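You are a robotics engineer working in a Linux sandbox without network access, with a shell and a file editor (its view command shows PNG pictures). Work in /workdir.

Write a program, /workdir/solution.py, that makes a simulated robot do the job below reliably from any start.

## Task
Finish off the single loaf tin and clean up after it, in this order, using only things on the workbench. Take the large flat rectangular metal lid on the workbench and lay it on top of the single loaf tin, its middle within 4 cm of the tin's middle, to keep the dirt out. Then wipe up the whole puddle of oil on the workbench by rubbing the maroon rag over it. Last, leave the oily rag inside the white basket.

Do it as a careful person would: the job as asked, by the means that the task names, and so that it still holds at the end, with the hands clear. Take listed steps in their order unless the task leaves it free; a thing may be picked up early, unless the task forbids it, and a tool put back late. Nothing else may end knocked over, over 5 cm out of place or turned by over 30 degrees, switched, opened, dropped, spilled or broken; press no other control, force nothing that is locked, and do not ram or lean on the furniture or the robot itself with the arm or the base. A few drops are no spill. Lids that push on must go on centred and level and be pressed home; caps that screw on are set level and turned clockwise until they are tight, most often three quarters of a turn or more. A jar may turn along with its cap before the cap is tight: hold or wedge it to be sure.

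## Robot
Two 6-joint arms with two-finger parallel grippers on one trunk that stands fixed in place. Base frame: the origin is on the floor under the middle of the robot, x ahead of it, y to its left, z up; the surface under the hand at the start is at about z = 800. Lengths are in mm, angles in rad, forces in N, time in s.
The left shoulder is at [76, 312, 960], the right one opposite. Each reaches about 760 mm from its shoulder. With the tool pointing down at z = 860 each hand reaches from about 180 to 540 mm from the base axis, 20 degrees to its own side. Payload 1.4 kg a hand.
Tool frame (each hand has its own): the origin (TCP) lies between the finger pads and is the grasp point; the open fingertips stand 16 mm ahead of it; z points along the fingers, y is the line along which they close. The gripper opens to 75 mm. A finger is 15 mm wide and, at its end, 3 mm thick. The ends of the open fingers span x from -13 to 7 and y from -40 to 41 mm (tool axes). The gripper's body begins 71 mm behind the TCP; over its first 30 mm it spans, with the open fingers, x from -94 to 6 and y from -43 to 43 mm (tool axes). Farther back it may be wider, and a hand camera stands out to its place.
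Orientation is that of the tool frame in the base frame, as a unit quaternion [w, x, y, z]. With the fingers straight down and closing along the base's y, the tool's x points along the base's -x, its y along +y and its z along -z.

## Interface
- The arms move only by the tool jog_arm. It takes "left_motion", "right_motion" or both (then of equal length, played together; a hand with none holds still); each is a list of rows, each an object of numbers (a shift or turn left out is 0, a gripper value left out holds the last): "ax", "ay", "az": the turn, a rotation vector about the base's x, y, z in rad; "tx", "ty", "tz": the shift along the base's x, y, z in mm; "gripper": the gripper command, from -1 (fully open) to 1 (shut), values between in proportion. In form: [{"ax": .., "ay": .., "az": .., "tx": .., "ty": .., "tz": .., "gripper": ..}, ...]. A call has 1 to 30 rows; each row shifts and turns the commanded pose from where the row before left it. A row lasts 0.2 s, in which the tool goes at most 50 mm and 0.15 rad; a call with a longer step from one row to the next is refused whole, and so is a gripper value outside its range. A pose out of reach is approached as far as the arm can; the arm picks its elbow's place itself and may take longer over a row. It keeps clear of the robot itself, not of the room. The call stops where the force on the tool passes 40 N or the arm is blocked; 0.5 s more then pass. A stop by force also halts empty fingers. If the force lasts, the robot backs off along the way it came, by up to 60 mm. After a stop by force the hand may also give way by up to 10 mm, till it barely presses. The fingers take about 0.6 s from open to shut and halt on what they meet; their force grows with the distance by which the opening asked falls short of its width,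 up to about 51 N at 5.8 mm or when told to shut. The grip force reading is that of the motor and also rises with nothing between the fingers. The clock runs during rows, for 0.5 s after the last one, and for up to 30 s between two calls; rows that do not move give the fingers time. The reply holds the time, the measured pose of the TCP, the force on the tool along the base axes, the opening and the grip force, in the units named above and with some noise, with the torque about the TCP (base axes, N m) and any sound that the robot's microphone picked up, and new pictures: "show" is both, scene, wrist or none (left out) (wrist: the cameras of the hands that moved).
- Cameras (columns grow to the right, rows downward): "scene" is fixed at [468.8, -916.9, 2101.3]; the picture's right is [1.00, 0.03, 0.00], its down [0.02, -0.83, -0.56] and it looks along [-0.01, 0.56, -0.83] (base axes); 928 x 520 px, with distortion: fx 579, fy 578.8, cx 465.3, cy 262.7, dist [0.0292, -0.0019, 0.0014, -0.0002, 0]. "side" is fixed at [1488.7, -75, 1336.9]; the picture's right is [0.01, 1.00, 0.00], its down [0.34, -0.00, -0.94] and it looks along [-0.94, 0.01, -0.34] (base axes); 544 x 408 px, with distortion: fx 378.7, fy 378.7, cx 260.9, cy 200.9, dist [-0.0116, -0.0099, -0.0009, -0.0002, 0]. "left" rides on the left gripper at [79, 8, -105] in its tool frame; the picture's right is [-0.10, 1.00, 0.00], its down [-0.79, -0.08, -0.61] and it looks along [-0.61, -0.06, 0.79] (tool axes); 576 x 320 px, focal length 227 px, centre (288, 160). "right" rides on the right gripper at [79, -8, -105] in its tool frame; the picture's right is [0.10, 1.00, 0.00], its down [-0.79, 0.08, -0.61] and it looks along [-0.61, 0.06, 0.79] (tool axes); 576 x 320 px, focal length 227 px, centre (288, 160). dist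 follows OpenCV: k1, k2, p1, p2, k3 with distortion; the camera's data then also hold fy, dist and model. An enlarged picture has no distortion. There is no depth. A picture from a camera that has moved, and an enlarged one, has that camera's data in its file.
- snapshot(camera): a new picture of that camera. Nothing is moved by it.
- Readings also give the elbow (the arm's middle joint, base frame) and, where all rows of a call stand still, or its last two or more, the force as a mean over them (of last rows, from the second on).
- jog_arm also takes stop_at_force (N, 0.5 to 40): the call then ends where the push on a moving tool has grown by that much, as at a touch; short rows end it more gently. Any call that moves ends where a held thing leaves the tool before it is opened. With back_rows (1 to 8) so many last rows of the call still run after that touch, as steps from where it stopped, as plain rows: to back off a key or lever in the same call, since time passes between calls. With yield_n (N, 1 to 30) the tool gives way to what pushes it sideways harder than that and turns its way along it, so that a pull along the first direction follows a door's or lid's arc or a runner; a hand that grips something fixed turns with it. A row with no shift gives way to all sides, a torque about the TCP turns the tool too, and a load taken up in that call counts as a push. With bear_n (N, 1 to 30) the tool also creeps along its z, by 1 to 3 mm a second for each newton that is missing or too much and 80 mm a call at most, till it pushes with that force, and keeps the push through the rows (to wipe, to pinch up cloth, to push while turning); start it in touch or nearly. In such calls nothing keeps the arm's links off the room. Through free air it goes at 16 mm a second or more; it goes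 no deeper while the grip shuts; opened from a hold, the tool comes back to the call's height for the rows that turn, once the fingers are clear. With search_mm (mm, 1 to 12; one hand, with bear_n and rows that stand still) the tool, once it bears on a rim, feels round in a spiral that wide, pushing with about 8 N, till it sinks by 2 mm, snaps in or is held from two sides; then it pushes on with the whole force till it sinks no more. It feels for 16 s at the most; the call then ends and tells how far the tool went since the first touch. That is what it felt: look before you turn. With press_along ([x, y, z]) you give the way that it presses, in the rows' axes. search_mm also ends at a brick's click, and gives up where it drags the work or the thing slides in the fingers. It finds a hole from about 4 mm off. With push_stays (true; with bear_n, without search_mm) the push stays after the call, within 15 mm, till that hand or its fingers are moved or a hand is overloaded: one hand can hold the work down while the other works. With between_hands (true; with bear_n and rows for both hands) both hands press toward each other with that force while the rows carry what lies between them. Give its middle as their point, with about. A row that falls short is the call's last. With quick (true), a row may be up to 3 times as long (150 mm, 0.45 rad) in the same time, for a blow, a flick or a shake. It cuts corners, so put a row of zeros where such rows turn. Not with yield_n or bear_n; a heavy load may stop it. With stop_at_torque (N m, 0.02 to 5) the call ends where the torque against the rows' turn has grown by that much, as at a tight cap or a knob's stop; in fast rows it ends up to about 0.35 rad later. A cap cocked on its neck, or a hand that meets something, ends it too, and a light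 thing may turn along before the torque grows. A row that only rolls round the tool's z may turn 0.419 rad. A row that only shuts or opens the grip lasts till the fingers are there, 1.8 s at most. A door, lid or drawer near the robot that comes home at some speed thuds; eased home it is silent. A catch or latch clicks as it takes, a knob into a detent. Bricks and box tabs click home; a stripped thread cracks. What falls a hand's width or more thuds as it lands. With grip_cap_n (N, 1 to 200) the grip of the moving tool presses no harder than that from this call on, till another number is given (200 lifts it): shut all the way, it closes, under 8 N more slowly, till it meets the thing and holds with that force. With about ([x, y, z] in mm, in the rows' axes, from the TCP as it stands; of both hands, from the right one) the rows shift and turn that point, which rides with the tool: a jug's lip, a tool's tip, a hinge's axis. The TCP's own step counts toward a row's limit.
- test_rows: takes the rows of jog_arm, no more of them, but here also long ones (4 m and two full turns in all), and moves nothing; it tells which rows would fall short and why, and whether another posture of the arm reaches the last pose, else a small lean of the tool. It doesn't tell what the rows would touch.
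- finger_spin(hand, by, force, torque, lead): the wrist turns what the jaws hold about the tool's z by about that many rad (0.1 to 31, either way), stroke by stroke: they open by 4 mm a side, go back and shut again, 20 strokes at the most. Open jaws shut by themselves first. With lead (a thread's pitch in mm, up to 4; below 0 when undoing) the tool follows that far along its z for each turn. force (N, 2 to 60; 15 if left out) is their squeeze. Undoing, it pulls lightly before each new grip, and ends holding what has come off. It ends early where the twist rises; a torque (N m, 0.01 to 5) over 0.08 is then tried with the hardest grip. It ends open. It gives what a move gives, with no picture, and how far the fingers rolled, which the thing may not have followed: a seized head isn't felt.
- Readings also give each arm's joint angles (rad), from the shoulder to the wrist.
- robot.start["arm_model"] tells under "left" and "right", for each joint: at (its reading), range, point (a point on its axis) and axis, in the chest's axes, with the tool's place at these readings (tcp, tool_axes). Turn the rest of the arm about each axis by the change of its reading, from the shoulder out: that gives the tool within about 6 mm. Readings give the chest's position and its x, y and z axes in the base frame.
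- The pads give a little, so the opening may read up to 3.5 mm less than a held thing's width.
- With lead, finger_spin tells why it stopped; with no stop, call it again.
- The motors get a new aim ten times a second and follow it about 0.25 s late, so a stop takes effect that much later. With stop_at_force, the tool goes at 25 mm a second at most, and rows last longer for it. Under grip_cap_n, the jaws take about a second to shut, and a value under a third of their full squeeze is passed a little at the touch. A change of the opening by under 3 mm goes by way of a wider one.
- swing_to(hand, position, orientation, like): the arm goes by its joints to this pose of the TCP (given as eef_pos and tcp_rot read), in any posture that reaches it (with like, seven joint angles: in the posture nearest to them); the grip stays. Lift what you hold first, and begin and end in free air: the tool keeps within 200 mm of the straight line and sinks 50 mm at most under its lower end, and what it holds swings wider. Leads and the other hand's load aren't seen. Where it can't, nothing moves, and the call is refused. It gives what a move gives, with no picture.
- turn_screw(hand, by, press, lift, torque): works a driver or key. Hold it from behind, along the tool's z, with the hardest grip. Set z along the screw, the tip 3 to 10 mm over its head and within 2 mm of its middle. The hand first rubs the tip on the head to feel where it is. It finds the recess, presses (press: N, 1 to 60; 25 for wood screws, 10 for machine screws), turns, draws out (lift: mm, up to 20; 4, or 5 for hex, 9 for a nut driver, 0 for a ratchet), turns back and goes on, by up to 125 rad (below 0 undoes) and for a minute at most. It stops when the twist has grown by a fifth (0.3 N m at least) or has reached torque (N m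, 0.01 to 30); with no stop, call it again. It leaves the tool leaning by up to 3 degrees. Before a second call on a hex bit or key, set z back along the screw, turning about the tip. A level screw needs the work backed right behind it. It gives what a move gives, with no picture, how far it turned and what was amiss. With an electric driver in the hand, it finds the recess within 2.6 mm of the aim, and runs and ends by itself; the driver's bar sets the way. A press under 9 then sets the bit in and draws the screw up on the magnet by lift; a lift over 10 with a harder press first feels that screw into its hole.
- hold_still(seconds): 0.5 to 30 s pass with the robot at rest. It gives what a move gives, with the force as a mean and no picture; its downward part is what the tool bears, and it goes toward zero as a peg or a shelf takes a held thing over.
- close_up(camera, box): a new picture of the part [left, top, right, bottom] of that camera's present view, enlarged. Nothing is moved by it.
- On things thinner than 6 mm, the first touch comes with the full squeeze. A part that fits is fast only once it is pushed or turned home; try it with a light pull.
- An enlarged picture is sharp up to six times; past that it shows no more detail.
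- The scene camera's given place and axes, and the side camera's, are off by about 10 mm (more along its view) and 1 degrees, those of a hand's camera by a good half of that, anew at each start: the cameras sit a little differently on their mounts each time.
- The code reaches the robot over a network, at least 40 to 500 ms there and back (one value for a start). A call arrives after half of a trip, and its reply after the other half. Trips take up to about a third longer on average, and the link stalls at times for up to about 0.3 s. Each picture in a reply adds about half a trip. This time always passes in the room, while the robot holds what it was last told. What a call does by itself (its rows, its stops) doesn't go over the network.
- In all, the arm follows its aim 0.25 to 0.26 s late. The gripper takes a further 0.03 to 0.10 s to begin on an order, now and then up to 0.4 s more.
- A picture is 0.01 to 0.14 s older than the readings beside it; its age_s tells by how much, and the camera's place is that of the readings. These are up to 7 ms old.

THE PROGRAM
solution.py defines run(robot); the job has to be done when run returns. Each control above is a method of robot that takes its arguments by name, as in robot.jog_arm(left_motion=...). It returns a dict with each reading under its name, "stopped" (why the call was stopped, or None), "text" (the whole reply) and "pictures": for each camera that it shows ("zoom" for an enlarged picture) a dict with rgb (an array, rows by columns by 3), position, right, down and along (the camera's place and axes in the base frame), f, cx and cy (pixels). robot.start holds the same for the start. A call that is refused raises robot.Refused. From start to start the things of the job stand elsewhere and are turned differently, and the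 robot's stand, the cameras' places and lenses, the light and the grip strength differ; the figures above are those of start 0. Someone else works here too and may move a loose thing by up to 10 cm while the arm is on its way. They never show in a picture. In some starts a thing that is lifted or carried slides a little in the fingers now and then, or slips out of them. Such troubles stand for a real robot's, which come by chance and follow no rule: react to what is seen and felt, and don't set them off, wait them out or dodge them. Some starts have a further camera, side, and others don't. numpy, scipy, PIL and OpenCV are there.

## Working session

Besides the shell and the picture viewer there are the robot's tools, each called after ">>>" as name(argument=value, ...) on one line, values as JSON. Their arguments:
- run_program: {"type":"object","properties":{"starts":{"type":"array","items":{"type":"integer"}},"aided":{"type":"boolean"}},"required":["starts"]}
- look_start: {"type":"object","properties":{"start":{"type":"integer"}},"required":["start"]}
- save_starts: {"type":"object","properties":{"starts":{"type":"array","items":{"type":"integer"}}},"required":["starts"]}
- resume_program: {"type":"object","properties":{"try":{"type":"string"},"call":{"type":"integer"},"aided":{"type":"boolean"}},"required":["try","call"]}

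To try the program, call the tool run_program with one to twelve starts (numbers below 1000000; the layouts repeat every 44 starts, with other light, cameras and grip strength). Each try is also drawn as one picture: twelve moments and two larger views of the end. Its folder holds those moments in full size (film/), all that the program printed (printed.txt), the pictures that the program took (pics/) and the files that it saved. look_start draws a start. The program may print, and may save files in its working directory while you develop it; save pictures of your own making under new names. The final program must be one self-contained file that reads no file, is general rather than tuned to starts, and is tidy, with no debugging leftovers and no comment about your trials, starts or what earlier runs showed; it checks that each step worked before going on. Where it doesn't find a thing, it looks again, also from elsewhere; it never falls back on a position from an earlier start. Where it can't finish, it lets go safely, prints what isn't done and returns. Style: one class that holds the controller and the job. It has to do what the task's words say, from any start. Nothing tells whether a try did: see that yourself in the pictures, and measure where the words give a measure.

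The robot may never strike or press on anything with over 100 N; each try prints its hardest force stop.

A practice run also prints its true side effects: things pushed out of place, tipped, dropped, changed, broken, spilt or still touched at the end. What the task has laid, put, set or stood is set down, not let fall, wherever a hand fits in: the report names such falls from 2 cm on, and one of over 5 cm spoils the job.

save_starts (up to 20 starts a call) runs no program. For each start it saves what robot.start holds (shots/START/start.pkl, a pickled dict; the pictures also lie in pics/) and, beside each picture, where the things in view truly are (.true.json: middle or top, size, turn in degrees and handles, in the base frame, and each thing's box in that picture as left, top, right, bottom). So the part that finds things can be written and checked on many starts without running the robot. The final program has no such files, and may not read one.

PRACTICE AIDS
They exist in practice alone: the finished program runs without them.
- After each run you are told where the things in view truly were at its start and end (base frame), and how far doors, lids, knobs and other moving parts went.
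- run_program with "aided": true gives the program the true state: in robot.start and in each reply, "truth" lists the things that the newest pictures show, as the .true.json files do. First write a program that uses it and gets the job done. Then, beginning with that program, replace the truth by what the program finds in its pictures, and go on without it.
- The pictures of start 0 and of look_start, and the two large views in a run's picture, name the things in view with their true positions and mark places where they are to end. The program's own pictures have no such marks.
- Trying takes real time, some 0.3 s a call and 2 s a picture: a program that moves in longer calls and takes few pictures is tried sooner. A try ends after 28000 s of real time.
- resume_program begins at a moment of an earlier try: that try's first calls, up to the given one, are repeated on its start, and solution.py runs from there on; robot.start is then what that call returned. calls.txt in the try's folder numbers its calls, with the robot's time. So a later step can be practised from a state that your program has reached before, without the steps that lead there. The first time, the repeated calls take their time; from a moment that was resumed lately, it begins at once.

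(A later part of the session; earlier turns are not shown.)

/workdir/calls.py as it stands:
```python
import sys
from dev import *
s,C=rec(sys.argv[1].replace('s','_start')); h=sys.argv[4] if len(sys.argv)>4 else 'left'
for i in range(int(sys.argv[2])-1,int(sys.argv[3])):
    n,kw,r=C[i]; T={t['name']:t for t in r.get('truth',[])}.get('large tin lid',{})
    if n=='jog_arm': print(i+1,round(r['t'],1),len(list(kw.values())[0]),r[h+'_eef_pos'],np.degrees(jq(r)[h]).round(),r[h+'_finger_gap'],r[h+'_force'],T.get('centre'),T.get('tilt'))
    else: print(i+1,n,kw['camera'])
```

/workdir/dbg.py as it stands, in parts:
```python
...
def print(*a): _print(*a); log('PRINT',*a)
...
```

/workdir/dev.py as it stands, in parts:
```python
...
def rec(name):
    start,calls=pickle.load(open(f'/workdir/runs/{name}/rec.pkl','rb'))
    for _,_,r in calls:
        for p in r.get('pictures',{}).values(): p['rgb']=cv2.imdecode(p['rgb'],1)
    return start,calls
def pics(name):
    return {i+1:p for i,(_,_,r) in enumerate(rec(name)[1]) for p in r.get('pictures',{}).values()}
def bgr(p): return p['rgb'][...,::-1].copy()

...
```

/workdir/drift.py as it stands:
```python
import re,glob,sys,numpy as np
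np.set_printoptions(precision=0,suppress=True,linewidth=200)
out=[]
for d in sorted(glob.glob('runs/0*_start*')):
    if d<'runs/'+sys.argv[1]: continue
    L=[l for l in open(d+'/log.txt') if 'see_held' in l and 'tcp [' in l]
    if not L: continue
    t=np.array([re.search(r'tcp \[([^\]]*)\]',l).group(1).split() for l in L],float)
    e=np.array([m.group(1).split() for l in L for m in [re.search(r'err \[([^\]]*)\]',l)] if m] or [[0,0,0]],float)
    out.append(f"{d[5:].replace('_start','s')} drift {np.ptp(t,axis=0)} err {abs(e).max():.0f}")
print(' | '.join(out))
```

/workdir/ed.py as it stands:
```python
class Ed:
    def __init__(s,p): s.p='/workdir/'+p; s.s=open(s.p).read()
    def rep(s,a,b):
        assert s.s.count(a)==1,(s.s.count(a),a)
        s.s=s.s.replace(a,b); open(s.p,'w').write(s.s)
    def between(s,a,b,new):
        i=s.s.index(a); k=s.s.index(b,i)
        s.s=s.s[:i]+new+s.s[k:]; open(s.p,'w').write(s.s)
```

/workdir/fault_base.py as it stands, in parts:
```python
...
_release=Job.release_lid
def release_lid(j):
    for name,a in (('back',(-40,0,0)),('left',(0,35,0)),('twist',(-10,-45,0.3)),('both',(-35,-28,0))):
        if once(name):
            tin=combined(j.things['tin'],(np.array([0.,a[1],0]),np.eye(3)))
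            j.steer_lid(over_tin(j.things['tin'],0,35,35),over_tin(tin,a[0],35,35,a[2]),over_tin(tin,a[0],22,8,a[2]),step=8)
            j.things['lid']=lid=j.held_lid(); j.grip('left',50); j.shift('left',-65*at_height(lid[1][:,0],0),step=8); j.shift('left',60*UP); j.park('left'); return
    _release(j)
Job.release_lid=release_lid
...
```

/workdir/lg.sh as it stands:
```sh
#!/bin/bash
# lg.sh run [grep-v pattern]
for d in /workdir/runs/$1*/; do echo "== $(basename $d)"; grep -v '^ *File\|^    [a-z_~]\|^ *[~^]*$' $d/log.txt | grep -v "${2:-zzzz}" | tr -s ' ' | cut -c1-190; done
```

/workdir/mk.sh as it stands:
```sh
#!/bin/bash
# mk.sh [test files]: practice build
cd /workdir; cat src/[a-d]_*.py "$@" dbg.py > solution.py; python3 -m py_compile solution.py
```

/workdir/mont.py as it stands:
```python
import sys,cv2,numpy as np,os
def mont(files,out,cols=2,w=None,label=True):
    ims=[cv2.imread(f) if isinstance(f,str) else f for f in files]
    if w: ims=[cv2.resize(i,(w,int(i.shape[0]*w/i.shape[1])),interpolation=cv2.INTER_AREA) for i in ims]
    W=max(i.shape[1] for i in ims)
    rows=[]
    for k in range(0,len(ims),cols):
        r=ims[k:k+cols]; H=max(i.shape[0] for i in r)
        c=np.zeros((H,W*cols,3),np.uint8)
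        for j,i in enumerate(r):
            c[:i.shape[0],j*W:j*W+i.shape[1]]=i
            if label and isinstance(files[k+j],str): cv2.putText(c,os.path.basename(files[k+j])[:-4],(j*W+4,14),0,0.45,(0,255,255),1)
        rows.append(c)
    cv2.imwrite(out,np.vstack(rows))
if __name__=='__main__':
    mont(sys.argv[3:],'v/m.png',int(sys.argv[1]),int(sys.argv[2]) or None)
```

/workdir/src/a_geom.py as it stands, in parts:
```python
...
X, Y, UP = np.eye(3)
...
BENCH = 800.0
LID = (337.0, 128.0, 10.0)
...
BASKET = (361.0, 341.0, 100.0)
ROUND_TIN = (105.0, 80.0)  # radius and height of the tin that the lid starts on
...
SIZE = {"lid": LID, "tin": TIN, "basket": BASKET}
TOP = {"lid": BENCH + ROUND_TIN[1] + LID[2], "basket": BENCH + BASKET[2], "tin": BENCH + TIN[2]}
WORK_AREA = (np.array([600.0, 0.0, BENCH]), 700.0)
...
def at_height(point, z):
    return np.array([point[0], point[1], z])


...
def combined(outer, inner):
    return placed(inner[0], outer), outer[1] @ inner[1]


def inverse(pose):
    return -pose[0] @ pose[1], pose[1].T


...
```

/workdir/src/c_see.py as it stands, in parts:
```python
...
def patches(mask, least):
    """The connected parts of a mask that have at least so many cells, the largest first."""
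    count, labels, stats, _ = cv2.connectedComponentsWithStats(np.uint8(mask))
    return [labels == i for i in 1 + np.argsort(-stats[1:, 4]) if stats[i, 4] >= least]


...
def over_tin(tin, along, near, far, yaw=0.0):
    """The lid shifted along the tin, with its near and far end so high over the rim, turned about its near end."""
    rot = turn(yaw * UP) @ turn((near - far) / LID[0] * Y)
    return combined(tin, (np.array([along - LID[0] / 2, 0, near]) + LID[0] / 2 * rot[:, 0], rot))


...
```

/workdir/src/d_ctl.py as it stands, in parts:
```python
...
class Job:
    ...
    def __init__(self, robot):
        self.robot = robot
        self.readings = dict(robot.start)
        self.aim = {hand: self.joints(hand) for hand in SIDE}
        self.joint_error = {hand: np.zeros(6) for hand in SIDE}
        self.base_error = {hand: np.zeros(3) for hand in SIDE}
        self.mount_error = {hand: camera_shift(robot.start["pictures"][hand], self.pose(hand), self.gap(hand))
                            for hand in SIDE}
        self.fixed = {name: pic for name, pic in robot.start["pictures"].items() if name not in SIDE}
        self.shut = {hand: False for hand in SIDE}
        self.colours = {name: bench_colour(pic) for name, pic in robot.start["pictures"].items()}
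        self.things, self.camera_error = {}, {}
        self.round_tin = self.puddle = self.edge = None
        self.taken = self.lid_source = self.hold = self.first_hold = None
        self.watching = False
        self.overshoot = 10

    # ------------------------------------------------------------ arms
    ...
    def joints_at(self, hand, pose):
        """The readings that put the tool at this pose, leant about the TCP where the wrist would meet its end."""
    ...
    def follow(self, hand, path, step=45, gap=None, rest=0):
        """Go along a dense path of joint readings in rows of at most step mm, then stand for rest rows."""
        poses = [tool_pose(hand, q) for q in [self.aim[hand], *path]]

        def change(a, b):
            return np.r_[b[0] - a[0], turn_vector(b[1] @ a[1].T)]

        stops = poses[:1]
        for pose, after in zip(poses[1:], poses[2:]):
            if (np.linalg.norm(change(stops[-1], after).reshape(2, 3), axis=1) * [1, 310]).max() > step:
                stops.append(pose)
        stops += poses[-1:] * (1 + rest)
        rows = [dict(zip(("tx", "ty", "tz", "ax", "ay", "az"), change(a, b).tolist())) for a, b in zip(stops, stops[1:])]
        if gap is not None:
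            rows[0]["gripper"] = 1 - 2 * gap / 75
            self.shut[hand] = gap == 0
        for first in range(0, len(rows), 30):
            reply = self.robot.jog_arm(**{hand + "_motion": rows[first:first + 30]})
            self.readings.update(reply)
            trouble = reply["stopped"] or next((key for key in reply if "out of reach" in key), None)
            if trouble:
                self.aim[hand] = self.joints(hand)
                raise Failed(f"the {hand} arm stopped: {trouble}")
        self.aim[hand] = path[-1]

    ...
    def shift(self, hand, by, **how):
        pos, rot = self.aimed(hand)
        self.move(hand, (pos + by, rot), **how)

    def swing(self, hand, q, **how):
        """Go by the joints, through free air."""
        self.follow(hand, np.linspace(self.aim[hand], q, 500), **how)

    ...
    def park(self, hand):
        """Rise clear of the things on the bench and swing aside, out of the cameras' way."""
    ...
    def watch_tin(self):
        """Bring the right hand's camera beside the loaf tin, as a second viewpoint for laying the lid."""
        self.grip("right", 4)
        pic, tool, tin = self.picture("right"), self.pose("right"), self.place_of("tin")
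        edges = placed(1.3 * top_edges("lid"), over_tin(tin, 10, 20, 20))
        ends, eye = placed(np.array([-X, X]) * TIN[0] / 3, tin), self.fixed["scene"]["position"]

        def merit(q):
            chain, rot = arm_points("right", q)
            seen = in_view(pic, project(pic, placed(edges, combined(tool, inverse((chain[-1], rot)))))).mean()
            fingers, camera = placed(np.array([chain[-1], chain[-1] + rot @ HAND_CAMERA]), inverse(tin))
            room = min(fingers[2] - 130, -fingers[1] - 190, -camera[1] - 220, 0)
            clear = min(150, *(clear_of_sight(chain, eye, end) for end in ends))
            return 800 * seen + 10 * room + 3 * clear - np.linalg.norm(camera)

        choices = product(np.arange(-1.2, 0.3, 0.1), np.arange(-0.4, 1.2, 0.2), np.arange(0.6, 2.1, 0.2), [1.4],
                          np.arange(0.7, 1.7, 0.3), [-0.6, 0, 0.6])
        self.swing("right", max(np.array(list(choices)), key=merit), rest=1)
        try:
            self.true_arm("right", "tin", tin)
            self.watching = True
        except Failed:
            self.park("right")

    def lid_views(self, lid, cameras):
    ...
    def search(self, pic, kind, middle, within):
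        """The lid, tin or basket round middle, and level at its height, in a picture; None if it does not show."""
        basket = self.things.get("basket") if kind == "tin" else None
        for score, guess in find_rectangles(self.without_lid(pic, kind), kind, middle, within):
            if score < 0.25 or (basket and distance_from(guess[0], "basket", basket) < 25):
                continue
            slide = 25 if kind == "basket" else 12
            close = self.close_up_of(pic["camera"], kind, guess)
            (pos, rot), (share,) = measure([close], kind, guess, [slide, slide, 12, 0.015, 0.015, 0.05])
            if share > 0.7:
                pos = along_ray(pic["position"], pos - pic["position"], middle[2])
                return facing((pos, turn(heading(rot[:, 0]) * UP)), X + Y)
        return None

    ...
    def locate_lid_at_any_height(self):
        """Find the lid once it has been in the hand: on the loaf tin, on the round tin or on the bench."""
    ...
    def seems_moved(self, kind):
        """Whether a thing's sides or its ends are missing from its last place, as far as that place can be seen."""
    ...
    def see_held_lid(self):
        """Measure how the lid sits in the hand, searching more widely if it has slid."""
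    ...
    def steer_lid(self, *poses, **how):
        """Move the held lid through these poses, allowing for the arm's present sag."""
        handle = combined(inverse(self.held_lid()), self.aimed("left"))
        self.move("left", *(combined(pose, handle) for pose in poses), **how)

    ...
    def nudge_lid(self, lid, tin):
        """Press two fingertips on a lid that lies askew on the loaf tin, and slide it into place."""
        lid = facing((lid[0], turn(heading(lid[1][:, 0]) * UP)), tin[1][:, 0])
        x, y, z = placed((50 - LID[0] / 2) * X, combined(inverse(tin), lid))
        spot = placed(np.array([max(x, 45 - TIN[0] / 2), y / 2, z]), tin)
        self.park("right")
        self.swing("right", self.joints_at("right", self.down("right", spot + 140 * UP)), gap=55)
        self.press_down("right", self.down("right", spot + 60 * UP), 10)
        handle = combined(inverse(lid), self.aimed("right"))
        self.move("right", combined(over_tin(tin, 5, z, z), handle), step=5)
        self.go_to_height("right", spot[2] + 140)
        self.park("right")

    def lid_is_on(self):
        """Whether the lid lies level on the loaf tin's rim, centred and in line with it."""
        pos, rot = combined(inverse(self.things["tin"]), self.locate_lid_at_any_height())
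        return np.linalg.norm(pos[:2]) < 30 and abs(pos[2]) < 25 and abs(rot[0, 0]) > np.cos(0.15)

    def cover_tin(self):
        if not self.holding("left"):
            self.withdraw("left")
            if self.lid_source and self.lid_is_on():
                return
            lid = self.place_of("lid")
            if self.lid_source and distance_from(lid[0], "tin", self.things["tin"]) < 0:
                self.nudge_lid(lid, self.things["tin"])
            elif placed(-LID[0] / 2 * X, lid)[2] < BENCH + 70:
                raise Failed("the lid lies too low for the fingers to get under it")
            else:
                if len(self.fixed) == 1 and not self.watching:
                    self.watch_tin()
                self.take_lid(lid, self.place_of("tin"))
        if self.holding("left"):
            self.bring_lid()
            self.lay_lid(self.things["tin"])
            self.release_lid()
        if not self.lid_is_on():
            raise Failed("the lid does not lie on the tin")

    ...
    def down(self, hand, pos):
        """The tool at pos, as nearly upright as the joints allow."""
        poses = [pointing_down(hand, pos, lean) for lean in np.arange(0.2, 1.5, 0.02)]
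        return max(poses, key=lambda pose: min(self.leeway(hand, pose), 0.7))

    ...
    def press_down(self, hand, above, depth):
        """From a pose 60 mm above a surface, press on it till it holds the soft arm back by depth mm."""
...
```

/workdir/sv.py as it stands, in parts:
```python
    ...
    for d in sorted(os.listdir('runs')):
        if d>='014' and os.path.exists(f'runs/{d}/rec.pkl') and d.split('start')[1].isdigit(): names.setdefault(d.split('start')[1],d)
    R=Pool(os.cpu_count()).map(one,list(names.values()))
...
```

```bash
cd /workdir && python3 drift.py 023; grep -h watch_tin runs/023*/log.txt | awk '{print $4,$NF}' | tr '\n' ' '; for n in 1278 1196; do ./lg.sh 023_start$n 'see_held\|seems_moved.*False\|rag_pinch' | sed -n '/INJECT [lb]/,$p' | cut -c1-140 | head -12; done;  ./lg.sh 023_start969 | grep lid_is_on | cut -c1-110 | sed -n '1p;3p;5p;7p'; ./lg.sh 023_start1032 | grep 'lid_is_on\|MOVED large' | cut -c1-120
```

```text
023s1032 drift [4. 3. 4.] err 2 | 023s1131 drift [6. 3. 4.] err 3 | 023s1172 drift [ 8. 15.  6.] err 9 | 023s1196 drift [13. 17. 15.] err 20 | 023s1239 drift [8. 2. 3.] err 6 | 023s1278 drift [ 9. 10.  8.] err 4 | 023s1334 drift [2. 6. 5.] err 3 | 023s578 drift [ 9.  5. 10.] err 3 | 023s969 drift [4. 2. 9.] err 3
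True [100] True [100] True [100] True [100] True [100] True [93] True [93]  89.7 #58 PRINT INJECT left
 89.7 #58 MOVED large loaf tin [547.0, -120.0, 855.0] -> [540.0, -104.0, 855.0] yaw -90.00 -92.00 tilt 0
 94.9 #60 MOVED large tin lid [536.0, -104.0, 912.0] -> [490.0, -96.0, 911.0] yaw -93.00 -94.00 tilt 1
 94.9 #60 MOVED large loaf tin [540.0, -104.0, 855.0] -> [496.0, -96.0, 855.0] yaw -92.00 -93.00 tilt 0
 97.7 #61 MOVED large tin lid [490.0, -96.0, 911.0] -> [491.0, -95.0, 924.0] yaw -94.00 -94.00 tilt 6
 99.4 #62 MOVED large tin lid [491.0, -95.0, 924.0] -> [493.0, -96.0, 937.0] yaw -94.00 -94.00 tilt 10
 100.6 #63 MOVED large tin lid [493.0, -96.0, 937.0] -> [594.0, -52.0, 911.0] yaw -94.00 -122.00 tilt 4
 100.6 #63 MOVED large loaf tin [496.0, -96.0, 855.0] -> [568.0, -41.0, 855.0] yaw -94.00 -121.00 tilt 0
 107.0 #68 lid_is_on False lid [595.5 -51.7 914.5] [-32. 1.9 -3.2] err [ 1.5 0.3 -1.5] [100 100 0 100]
 107.0 #68 PRINT cover_tin: the lid does not lie on the tin
 107.0 #72 lid_is_on False lid [595.5 -51.7 914.5] [-32. 1.9 -3.2] err [ 1.5 0.3 -1.5] [100 100 0 100]
 107.0 #74 seems_moved tin True
 52.2 #53 PRINT INJECT back
 52.2 #53 MOVED large loaf tin [772.0, -120.0, 855.0] -> [743.0, -116.0, 855.0] yaw -90.00 -89.00 tilt 0
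 67.2 #63 lid_is_on False lid [ 735.9 -114.4 912.9] [ 1. -0.2 -1. ] err [-0.1 0.6 0.9] [100 97 70 58]
 67.2 #63 PRINT cover_tin: the lid does not lie on the tin
 67.2 #67 lid_is_on False lid [ 736. -114.4 913. ] [ 1. -0.2 -1. ] err [-0. 0.6 1. ] [100 97 70 58]
 81.5 #74 press_down p [ 665.7 -117.2 935.1] aim [ 658.7 -117.3 922.5] lean 49 F [5.9, 1.7, 2.6] gap 54.6
 90.6 #80 lid_is_on False lid [ 735. -113.1 910.4] [ 0.9 -0.1 -0.6] err [-2. 1.9 -1.6] [100 70]
 90.6 #80 PRINT cover_tin: the lid does not lie on the tin
 90.6 #83 lid_is_on False lid [ 735. -113. 910.3] [ 0.9 -0.1 -0.6] err [-2. 2. -1.7] [100 70]
 101.0 #89 press_down p [ 666.3 -116. 933.7] aim [ 657.8 -117.2 918.7] lean 49 F [2.1, -0.1, 3.6] gap 54.6
 110.4 #95 lid_is_on False lid [ 735.9 -113.3 910.4] [ 0.9 -0.1 -0.6] err [-1.1 1.7 -1.6] [100 70]
 110.4 #95 PRINT cover_tin: the lid does not lie on the tin
 63.0 #64 lid_is_on False lid [657.4 -86.8 921. ] [18.6 0.1 -0.4] err [0.4 0.2 1. ] [ 94 100 60 88]
 85.1 #80 lid_is_on False lid [657.9 -86.4 921. ] [18.5 0.1 -0.4] err [-0.1 0.6 1. ] [ 94 100 60 82]
 108.4 #97 lid_is_on False lid [666. -83.6 921. ] [17.2 0. -0.3] err [0. 0.4 1. ] [ 94 100 0 82]
 131.2 #114 lid_is_on False lid [673.7 -80.8 921. ] [15.2 0.1 -0.4] err [0.7 0.2 1. ] [ 97 100 0 76]
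 51.4 #55 MOVED large loaf tin [562.0, -120.0, 855.0] -> [537.0, -131.0, 855.0] yaw -90.00 -88.00 tilt 0
 67.3 #65 lid_is_on False lid [ 530.9 -130.5 913.9] [2.2 0.3 0.1] err [0.9 0.5 1.9] [ 91 94 0 100]
 67.3 #69 lid_is_on False lid [ 530.9 -130.4 913.9] [2.2 0.3 0.1] err [0.9 0.6 1.9] [ 91 94 0 100]
 80.4 #76 MOVED large tin lid [530.0, -131.0, 907.0] -> [545.0, -130.0, 907.0] yaw -88.00 -88.00 tilt 0
 89.2 #83 lid_is_on True lid [ 545.2 -129.3 913.7] [2.1 0.3 0.1] err [0.2 0.7 1.7] [100 97 0 100]
 266.3 #177 lid_is_on True lid [ 545.2 -129.6 913.7] [2.2 0.3 0.2] err [0.2 0.4 1.7] [100 100 0 100]
```

```bash
cd /workdir && python3 calls.py 023s969 70 78 right | cut -c1-200; ./lg.sh 023_start1196 | grep 'see_held\|true_arm\|watch' | cut -c1-170; python3 - <<'E'
from dev import *
s,C=rec('023_start1196')
k=[i+1 for i,c in enumerate(C) if c[0]=='snapshot' and c[1]['camera']=='right']; print(k)
P=pics('023_start1196'); Q=pics('023_start1172'); s,C=rec('023_start1172'); k2=[i+1 for i,c in enumerate(C) if c[0]=='snapshot' and c[1]['camera']=='right']
mont([bgr(P[i]) for i in (k[0],k[1],k[4])]+[bgr(Q[i]) for i in (k2[0],k2[1],k2[4])],'v/m.png',3)
E
```

```text
70 69.1 18 [562.0, -109.6, 1064.8] [21. 40. 37. 63. 90.  0.] 55.0 [-2.4, -2.4, -1.7] [657.0, -87.0, 915.0] 0
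71 70.5 4 [562.1, -110.3, 986.2] [21. 47. 40. 63. 90.  0.] 55.0 [-4.6, -2.2, -0.5] [657.0, -87.0, 915.0] 0
72 71.7 3 [561.4, -111.2, 953.7] [21. 46. 48. 57. 90.  0.] 55.0 [12.2, 5.1, 4.0] [657.0, -87.0, 915.0] 0
73 73.1 4 [563.6, -110.1, 939.0] [21. 44. 55. 51. 90.  0.] 55.0 [6.4, 3.1, 3.8] [658.0, -87.0, 915.0] 0
74 78.0 21 [586.3, -94.7, 941.7] [ 23.  58.  29.  64. 100.  18.] 55.0 [-6.0, -2.5, -1.4] [658.0, -87.0, 915.0] 0
75 80.7 10 [586.7, -91.8, 1050.7] [22. 42. 40. 54. 90.  0.] 55.0 [-3.5, -1.4, -4.0] [658.0, -87.0, 915.0] 0
76 85.1 19 [114.6, -600.2, 1045.0] [-80. -11. 102.  57.  90.   0.] 55.0 [0.1, -4.0, 4.0] [658.0, -87.0, 915.0] 0
77 snapshot scene
78 close_up scene
 20.1 #20 true_arm [ 0.5 -0.5 -0.8 -1.5 0.3 1.5] [-0.6 3.3 -0.4] [100] [ 0.3 -3.3 7.3]
 20.1 #20 watch_tin True [-0.3 0.8 0.6 1.4 0.7 -0.6] [100]
 25.8 #24 true_arm [-0.5 -0. 0.2 -0.1 -2.6 -0.7] [ 0.3 2. -0.1] [100] [ 4.6 0.4 -3. ]
 35.5 #33 see_held_lid [-73.8 319.7 22. ] [-73. 655.6 26.9] roll 1.70 tcp [-147.6 -2.2 2.7] [100 66] err [-0.2 0.3 -1.5]
 38.7 #35 see_held_lid [-123.4 182.7 47.6] [ 69.3 457.7 36.9] roll 3.05 tcp [-160.4 -17.1 17.6] [100 100] err [ -8.7 19.9 -15.7]
 42.6 #39 see_held_lid [-184.5 -11.9 82.2] [151.2 -16.4 71.4] roll -3.57 tcp [-149.1 -2.5 5.4] [100 57 100 91] err [0.1 1.6 0.8]
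 45.0 #43 see_held_lid [-161. -5. 34.1] [174.9 -7.7 24.6] roll -0.19 tcp [-148. 0.1 4.6] [100 61 94 100] err [0.7 0.4 1.3]
 46.2 #46 see_held_lid [-160.4 -2.1 28.3] [175.4 -1.9 16.3] roll 0.79 tcp [-147.1 -0.5 5.1] [100 88 100 100] err [-0.7 1.8 -0.7]
 47.7 #49 see_held_lid [-156.5 2.3 22.9] [178.9 2.3 1.3] roll 0.59 tcp [-147.3 -0.8 4.4] [100 97 94 75] err [-0.1 1.1 -0.9]
 50.4 #52 see_held_lid [-155.5 3.2 23.3] [179.7 1.9 -0.5] roll -0.08 tcp [-148.2 -2.3 4.6] [100 94 94 75] err [-0.2 1.3 -0.6]
[17, 20, 39, 43, 46, 49, 52, 63, 67]
```

View /workdir/v/m.png

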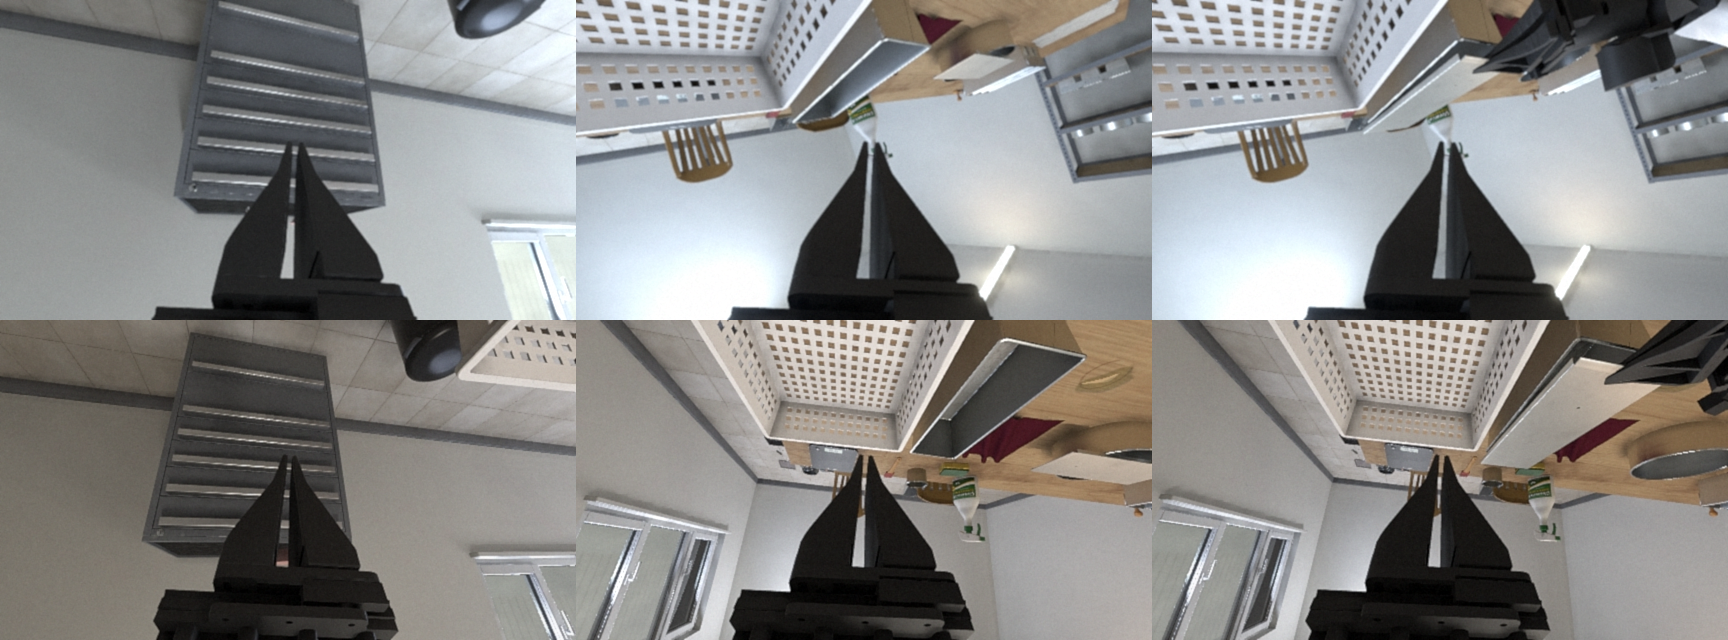

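```bash
cd /workdir && python3 - <<'E'
from ed import Ed
d=Ed('src/d_ctl.py')
d.between('''    def lid_is_on(self):''','''    def cover_tin(''','''    def lid_is_on(self):
        """Whether the lid lies on the loaf tin's rim, centred and in line with it, or the two have moved together."""
        pos, rot = combined(inverse(self.things["tin"]), self.locate_lid_at_any_height())
        off, skew = np.linalg.norm(pos[:2]), np.arccos(min(abs(rot[0, 0]), 1))
        if off < 35 and abs(pos[2]) < 25:
            return (off < 28 and skew < 0.15) or self.nudges >= 2
        return off < 130 and abs(pos[2] - 3) < 9 and rot[2, 2] > np.cos(0.05) and self.seems_moved("tin")

''')
d.rep('''        self.press_down("right", self.down("right", spot + 60 * UP), 10)
''','''        self.press_down("right", self.down("right", spot + 60 * UP), 20)
''')
d.rep('''        self.park("right")
        self.swing("right", self.joints_at("right", self.down("right", spot + 140''','''        self.nudges += 1
        self.park("right")
        self.swing("right", self.joints_at("right", self.down("right", spot + 140''')
d.rep('self.overshoot = 10\n','self.overshoot, self.nudges = 10, 0\n')
f=Ed('fault_base.py')
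f.between('''            j.steer_lid(over_tin(j.things['tin'],0,35''','''    _release(j)''','''            j.steer_lid(over_tin(j.things['tin'],10,24,2),over_tin(j.things['tin'],10,45,45),step=6); j.see_held_lid()
            j.steer_lid(over_tin(tin,a[0],40,40,a[2]),step=8); j.see_held_lid(); j.steer_lid(over_tin(tin,a[0],25,8,a[2]),step=8); j.see_held_lid()
            j.shift('left',12*UP,gap=30,step=3,rest=1); j.shift('left',-70*at_height(j.things['lid'][1][:,0],0),step=45); j.shift('left',60*UP); j.park('left'); return
''')
E
cat > plan.py <<'E'
PLAN={8:'noside back stop',2:'noside left stop',1:'twist stop',20:'both stop'}
E
sed -i "s/('back',(-40,0,0))/('back',(48,0,0))/; s/('both',(-35,-28,0))/('both',(-20,-28,0))/" fault_base.py
./mk.sh fault_base.py plan.py
```

```text
(no output)
```

>>> run_program(starts=[969,1032,1196,1278], aided=true)

```text
start 969: the program ran to its end; ended at 151 s after 121 calls; force stops 0; side effects: loaf tin was pushed out of place; picture: runs/024_start969/film.png
truly, at the start (base frame, mm): large tin lid middle [700.0, 366.0, 885.0], turned 0.0 degrees; large loaf tin middle [676.0, -99.0, 855.0], turned -90.0 degrees; maroon rag middle [763.0, 100.0, 808.0], its own corners [[639.0, 197.0, 800.0], [656.0, -28.0, 803.0], [868.0, 52.0, 800.0], [874.0, 214.0, 802.0]], 77% lying open; white basket middle [573.0, -393.0, 850.0], turned 2.0 degrees; 21 cm round tin middle [700.0, 370.0, 840.0], turned -90.0 degrees
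truly, at the end (base frame, mm): large tin lid middle [745.0, 1.0, 938.0], turned -134.0 degrees; large loaf tin middle [766.0, -84.0, 855.0], turned -86.0 degrees; maroon rag middle [763.0, 100.0, 808.0], its own corners [[639.0, 197.0, 800.0], [656.0, -28.0, 803.0], [868.0, 52.0, 800.0], [874.0, 214.0, 802.0]], 77% lying open; white basket middle [573.0, -393.0, 850.0], turned 2.0 degrees
truly, parts that move: spray bottle trigger turns from 0 (shut) to 20 (open) degrees: -0 at the start, -0 to -0 on the way, -0 at the end
INJECT twist
cover_tin: no camera shows the lid
cover_tin: no camera shows the lid
cover_tin: no camera shows the lid
cover_tin: no camera shows the lid
cover_tin: no camera shows the lid
cover_tin: no camera shows the lid
Not done: laying the lid on the loaf tin; wiping up the oil; leaving the rag in the basket; seeing that everything still holds

start 1032: the program ran to its end; ended at 144 s after 193 calls; force stops 0; side effects: loaf tin was pushed out of place; rag was laid on the spill, not wiped over it; picture: runs/024_start1032/film.png
truly, at the start (base frame, mm): large tin lid middle [600.0, 366.0, 885.0], turned 0.0 degrees; large loaf tin middle [562.0, -120.0, 855.0], turned -90.0 degrees; maroon rag middle [663.0, 100.0, 808.0], its own corners [[539.0, 197.0, 800.0], [556.0, -28.0, 803.0], [768.0, 52.0, 800.0], [774.0, 214.0, 802.0]], 77% lying open; white basket middle [503.0, -386.0, 850.0], turned 176.0 degrees; 21 cm round tin middle [600.0, 370.0, 840.0], turned -90.0 degrees; striped drying cloth middle [400.0, 951.0, 801.0], its own corners [[280.0, 1083.0, 801.0], [266.0, 835.0, 803.0], [520.0, 821.0, 801.0], [531.0, 1070.0, 803.0]], 97% lying open
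truly, at the end (base frame, mm): large tin lid middle [653.0, -2.0, 909.0], turned -115.0 degrees; large loaf tin middle [667.0, -17.0, 855.0], turned -134.0 degrees; maroon rag middle [700.0, 139.0, 808.0], its own corners [[560.0, 210.0, 800.0], [636.0, 80.0, 800.0], [797.0, 56.0, 800.0], [787.0, 276.0, 802.0]], 70% lying open; white basket middle [503.0, -386.0, 850.0], turned 176.0 degrees
truly, parts that move: spray bottle trigger turns from 0 (shut) to 20 (open) degrees: -0 at the start, -0 to -0 on the way, -0 at the end
INJECT both
cover_tin: the lid does not lie on the tin
cover_tin: the left arm cannot reach where it has to go
cover_tin: the left arm cannot reach where it has to go
cover_tin: the left arm cannot reach where it has to go
cover_tin: the left arm cannot reach where it has to go
cover_tin: the left arm cannot reach where it has to go
Not done: laying the lid on the loaf tin; wiping up the oil; leaving the rag in the basket; seeing that everything still holds

start 1196: the program ran to its end; ended at 78 s after 101 calls; force stops 0; side effects: rag was laid on the spill, not wiped over it; picture: runs/024_start1196/film.png
truly, at the start (base frame, mm): large tin lid middle [700.0, 366.0, 885.0], turned 0.0 degrees; large loaf tin middle [772.0, -120.0, 855.0], turned -90.0 degrees; maroon rag middle [763.0, 100.0, 808.0], its own corners [[639.0, 197.0, 800.0], [656.0, -28.0, 803.0], [868.0, 52.0, 800.0], [874.0, 214.0, 802.0]], 77% lying open; white basket middle [701.0, -406.0, 850.0], turned -87.0 degrees; 21 cm round tin middle [700.0, 370.0, 840.0], turned -90.0 degrees
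truly, at the end (base frame, mm): large tin lid middle [812.0, 36.0, 806.0], turned -106.0 degrees; large loaf tin middle [772.0, -122.0, 855.0], turned -91.0 degrees; maroon rag middle [753.0, 117.0, 803.0], its own corners [[630.0, 237.0, 800.0], [648.0, -19.0, 800.0], [884.0, 26.0, 800.0], [868.0, 222.0, 802.0]], 90% lying open; white basket middle [701.0, -406.0, 850.0], turned -87.0 degrees
truly, parts that move: spray bottle trigger turns from 0 (shut) to 20 (open) degrees: -0 at the start, -0 to -0 on the way, -0 at the end; kitchen scale tare button slides from 0 (shut) to 2 (open) mm: -0 at the start, -0 to -0 on the way, -0 at the end
INJECT noside
INJECT back
cover_tin: the lid does not lie on the tin
cover_tin: the lid lies too low for the fingers to get under it
cover_tin: the lid lies too low for the fingers to get under it
cover_tin: the lid lies too low for the fingers to get under it
cover_tin: the lid lies too low for the fingers to get under it
cover_tin: the lid lies too low for the fingers to get under it
Not done: laying the lid on the loaf tin; wiping up the oil; leaving the rag in the basket; seeing that everything still holds

start 1278: the program ran to its end; ended at 159 s after 101 calls; force stops 0; side effects: none; picture: runs/024_start1278/film.png
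truly, at the start (base frame, mm): large tin lid middle [550.0, 366.0, 885.0], turned 0.0 degrees; large loaf tin middle [547.0, -120.0, 855.0], turned -90.0 degrees; maroon rag middle [613.0, 100.0, 808.0], its own corners [[489.0, 197.0, 800.0], [506.0, -28.0, 803.0], [718.0, 52.0, 800.0], [724.0, 214.0, 802.0]], 77% lying open; white basket middle [480.0, -397.0, 850.0], turned -5.0 degrees; 21 cm round tin middle [550.0, 370.0, 840.0], turned -90.0 degrees; striped drying cloth middle [350.0, 951.0, 801.0], its own corners [[230.0, 1083.0, 801.0], [216.0, 835.0, 803.0], [470.0, 821.0, 801.0], [481.0, 1070.0, 803.0]], 97% lying open; kitchen scale tare button middle [804.0, -425.0, 819.0], slid to -0.0 (shut 0.0, open 2.0)
truly, at the end (base frame, mm): large tin lid middle [549.0, -102.0, 911.0], turned -87.0 degrees; large loaf tin middle [546.0, -120.0, 855.0], turned -90.0 degrees; maroon rag middle [613.0, 100.0, 808.0], its own corners [[489.0, 197.0, 800.0], [506.0, -28.0, 803.0], [718.0, 52.0, 800.0], [724.0, 214.0, 802.0]], 77% lying open; white basket middle [480.0, -397.0, 850.0], turned -5.0 degrees
truly, parts that move: kitchen scale tare button slides from 0 (shut) to 2 (open) mm: -0 at the start, -0 to -0 on the way, -0 at the end; spray bottle trigger turns from 0 (shut) to 20 (open) degrees: -0 at the start, -0 to -0 on the way, -0 at the end
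INJECT noside
INJECT left
cover_tin: the lid does not lie on the tin
cover_tin: the lid does not lie on the tin
```

```bash
cd /workdir && R=$(ls runs | tail -1 | cut -c1-3); ./lg.sh $R | grep '==\|lid_is_on\|MOVED large\|press_down\|True' | cut -c1-130 | uniq -f 2
```

```text
== 024_start1032
 61.0 #65 MOVED large tin lid [544.0, -148.0, 919.0] -> [483.0, -141.0, 920.0] yaw -88.00 -85.00 tilt 9
 62.0 #66 MOVED large tin lid [483.0, -141.0, 920.0] -> [488.0, -131.0, 930.0] yaw -85.00 -73.00 tilt 41
 63.3 #67 MOVED large tin lid [488.0, -131.0, 930.0] -> [653.0, -2.0, 909.0] yaw -73.00 -115.00 tilt 48
 63.3 #67 MOVED large loaf tin [562.0, -120.0, 855.0] -> [667.0, -17.0, 855.0] yaw -90.00 -134.00 tilt 0
 69.8 #82 lid_is_on False lid [ 457.4 -370.2 916.2] [85.6 0.1 1.6] err [-195.6 -368.2 2.2] [ 26 100]
 69.8 #91 lid_is_on False lid [ 457.4 -370.2 916.2] [85.6 0.1 1.6] err [-195.6 -368.2 2.2] [79 44 66 58]
 69.8 #93 seems_moved tin True
 88.9 #114 lid_is_on False lid [ 457.4 -370.2 916.2] [85.6 0.1 1.6] err [-195.6 -368.2 2.2] [79 47 66 58]
 88.9 #116 seems_moved tin True
 102.5 #135 lid_is_on False lid [ 457.4 -370.2 916.2] [85.6 0.1 1.6] err [-195.6 -368.2 2.2] [79 47 66 58]
 102.5 #137 seems_moved tin True
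 116.7 #158 lid_is_on False lid [ 457.4 -370.2 916.2] [85.6 0.1 1.6] err [-195.6 -368.2 2.2] [79 47 66 58]
 116.7 #160 seems_moved tin True
 130.8 #181 lid_is_on False lid [ 457.4 -370.2 916.2] [85.6 0.1 1.6] err [-195.6 -368.2 2.2] [79 44 66 58]
 130.8 #183 seems_moved tin True
== 024_start1196
 20.1 #20 watch_tin True [-0.3 0.8 0.6 1.4 0.7 -0.6] [100]
 59.4 #62 MOVED large tin lid [822.0, -124.0, 920.0] -> [768.0, -126.0, 916.0] yaw -90.00 -92.00 tilt 4
 60.3 #63 MOVED large tin lid [768.0, -126.0, 916.0] -> [772.0, -126.0, 945.0] yaw -92.00 -93.00 tilt 12
 61.5 #64 MOVED large tin lid [772.0, -126.0, 945.0] -> [812.0, 36.0, 806.0] yaw -93.00 -106.00 tilt 0
 67.9 #70 lid_is_on False lid [810.4 39.6 807. ] [-15.5 -0.5 -0.2] err [-1.6 3.6 -4. ] [82 17]
 67.9 #75 lid_is_on False lid [810.2 39.8 806.8] [-15.5 -0.5 -0.3] err [-1.8 3.8 -4.2] [82 17]
 67.9 #81 lid_is_on False lid [810.2 39.8 806.7] [-15.5 -0.5 -0.2] err [-1.8 3.8 -4.3] [82 17]
 67.9 #87 lid_is_on False lid [810.2 39.9 806.7] [-15.5 -0.5 -0.3] err [-1.8 3.9 -4.3] [82 17]
 67.9 #93 lid_is_on False lid [810.3 39.7 806.8] [-15.5 -0.5 -0.2] err [-1.7 3.7 -4.2] [82 17]
 67.9 #99 lid_is_on False lid [810.2 39.9 806.7] [-15.5 -0.5 -0.2] err [-1.8 3.9 -4.3] [82 17]
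== 024_start1278
 29.9 #20 watch_tin True [ 0. -0.2 1.2 1.4 1.6 -0.6] [100]
 90.4 #62 MOVED large tin lid [546.0, -85.0, 926.0] -> [540.0, -80.0, 909.0] yaw -89.00 -90.00 tilt 5
 99.9 #69 lid_is_on False lid [539.8 -78.9 915.5] [-0.4 0.5 -5.8] err [-0.2 1.1 1.5] [100 100 52 83]
 99.9 #73 lid_is_on False lid [539.8 -78.9 915.5] [-0.4 0.5 -5.8] err [-0.2 1.1 1.5] [100 100 52 75]
 121.5 #80 press_down p [434.5 -99.5 938.8] aim [433.2 -99.1 917.6] lean 13 F [4.3, 3.3, 10.9] gap 54.9
 131.7 #86 lid_is_on False lid [540.2 -85.9 911.6] [ 1.7 -0.2 -5. ] err [-2.8 3.1 -3.4] [100 47]
 131.7 #89 lid_is_on False lid [540.3 -85.9 911.8] [ 1.6 -0.2 -5. ] err [-2.7 3.1 -3.2] [100 47]
 147.8 #95 press_down p [ 434.2 -104. 938.7] aim [ 433.2 -104.8 918.9] lean 13 F [3.7, 2.1, 9.9] gap 54.9
 147.8 #95 MOVED large tin lid [543.0, -89.0, 910.0] -> [549.0, -99.0, 911.0] yaw -89.00 -88.00 tilt 4
 156.7 #101 lid_is_on True lid [546.2 -98.8 913. ] [ 3.5 -0.3 -4.8] err [-2.8 3.2 -3. ] [100 70]
== 024_start969
 55.3 #64 MOVED large tin lid [659.0, -92.0, 916.0] -> [593.0, -117.0, 918.0] yaw -72.00 -72.00 tilt 2
 56.3 #65 MOVED large tin lid [593.0, -117.0, 918.0] -> [591.0, -118.0, 947.0] yaw -72.00 -75.00 tilt 18
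 57.5 #66 MOVED large tin lid [591.0, -118.0, 947.0] -> [745.0, 1.0, 938.0] yaw -75.00 -134.00 tilt 34
 57.5 #66 MOVED large loaf tin [676.0, -99.0, 855.0] -> [766.0, -84.0, 855.0] yaw -90.00 -86.00 tilt 0
```

```bash
cd /workdir && python3 - <<'E'
from ed import Ed
d=Ed('src/d_ctl.py')
d.rep('basket = self.things.get("basket") if kind == "tin" else None','basket = None if kind == "basket" else self.things.get("basket")')
Ed('src/a_geom.py').rep('TOP = {"lid": BENCH + ROUND_TIN[1] + LID[2], "basket": BENCH + BASKET[2], "tin"','TOP = {"basket": BENCH + BASKET[2], "lid": BENCH + ROUND_TIN[1] + LID[2], "tin"')
d.rep('''        rows = [dict(zip(("tx", "ty", "tz", "ax", "ay", "az"), change(a, b).tolist())) for a, b in zip(stops, stops[1:])]
''','''        names = "tx", "ty", "tz", "ax", "ay", "az"
        rows = [dict(zip(names, change(a, b).tolist())) for a, b in zip(stops, stops[1:])]
''')
E
cat > lint.py <<'E'
import re,glob,ast
s=''.join(open(f).read() for f in sorted(glob.glob('/workdir/src/[a-d]_*.py')))
for i,l in enumerate(s.split('\n')):
    if len(l)>120: print(i+1,len(l),l)
t=ast.parse(s)
names=[n.name for n in ast.walk(t) if isinstance(n,ast.FunctionDef)]+[n.id for n in ast.walk(t) if isinstance(n,ast.Name) and isinstance(n.ctx,ast.Store)]
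print('unused',{n for n in names if len(re.findall(r'\b'+n+r'\b',s))<2})
for f in ast.walk(t):
    if isinstance(f,ast.FunctionDef):
        st={n.id for n in ast.walk(f) if isinstance(n,ast.Name) and isinstance(n.ctx,ast.Store)}|{a.arg for a in f.args.args}
        ld={n.id for n in ast.walk(f) if isinstance(n,ast.Name) and isinstance(n.ctx,ast.Load)}
        if st-ld-{'_'}: print(f.name,st-ld-{'_'})
print(len(s.split('\n')),'lines')
E
python3 lint.py; ./mk.sh; python3 sv.py 3; python3 - <<'E'
import numpy as np
r=np.random.default_rng(5); L=[n for n in range(33) if n not in (15,19)]
S=[int(n+44*r.integers(40,22000)) for _ in range(3) for n in r.permutation(L)]
for i in range(0,84,12): print(S[i:i+12])
E
```

```text
unused {'__init__'}
patches {'count'}
1254 lines
[874786, 264053, 351034, 851715, 182357, 63825, 363011, 657982, 119868, 842495, 331279, 221392]
[527856, 867002, 855862, 844493, 297897, 19654, 753663, 685364, 746684, 2933, 38340, 488102]
[325569, 423700, 901604, 198137, 511919, 315714, 286756, 539162, 653636, 233800, 306263, 718131]
[192501, 653370, 914473, 662886, 626125, 449927, 936947, 216160, 345598, 621064, 634404, 105229]
[158550, 670617, 814064, 615700, 903740, 365583, 320323, 773329, 41465, 189202, 188154, 379022]
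[153349, 772728, 611870, 546751, 905134, 596434, 894214, 560940, 318064, 313569, 957250, 567960]
[183100, 804469, 797197, 13086, 153721, 670718, 393162, 331285, 72755, 185604, 830819, 805687]multiprocessing.pool.RemoteTraceback: 
"""
Traceback (most recent call last):
  File "/workdir/sv.py", line 20, in one
    s,C,k=load(name)
          ~~~~^^^^^^
  File "/workdir/sv.py", line 13, in load
    k=[i for i,c in enumerate(C) if c[0]=='close_up' and c[1]['camera']=='side'][0]
      ~~~~~~~~~~~~~~~~~~~~~~~~~~~~~~~~~~~~~~~~~~~~~~~~~~~~~~~~~~~~~~~~~~~~~~~~~~^^^
IndexError: list index out of range
"""

The above exception was the direct cause of the following exception:

Traceback (most recent call last):
  File "/workdir/sv.py", line 47, in <module>
    R=Pool(os.cpu_count()).map(one,list(names.values()))
IndexError: list index out of range
```

```bash
cd /workdir && sed -i 's/    count, labels, stats, _ = cv2.connectedComponentsWithStats/    _, labels, stats, _ = cv2.connectedComponentsWithStats/' src/c_see.py && sed -i "s/and d.split('start')\[1\].isdigit(): names/and d.split('start')[1].isdigit() and 'noside' not in open(f'runs\/{d}\/log.txt').read(): names/" sv.py && ./mk.sh && python3 sv.py 3
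```

```text
021_start858 [  1.1  -1.2   1.1  -1.1   8.9 -11.5] [96, 54, 100, 100, 81, 82, 91, 86] [-3.7  6.7 -0.4 -0.5 -0.7  0.3] [-1.1  3.6  2.7  0.1  0.2  0.2]
020_start259996 [  0.5  -0.4   1.5   0.5   8.  -10.1] [78, 57, 100, 100, 86, 76, 97, 73] [5.7 5.4 5.7 0.4 0.9 0.1] [ 5.   0.3  6.5  0.1 -0.4  0.2]
021_start671 [ 0.5 -1.4  0.6 -1.3  8.9  9.6] [90, 57, 100, 100, 85, 66, 100, 100] [ 9.  -2.5 15.3 -0.1 -1.   0.7] [-4.9 -0.2  6.4  0.7 -0.1 -0.5]
42 rms [0.6 0.8 0.7 0.7 2.5 2.9] median abs [0.5 0.6 0.6 0.6 0.7 0.6] time 1.336709011168707
max cam err [17.8 22.  17.8  1.6  1.3  1.1 13.2 10.2  9.6  0.7  0.8  0.7]
```

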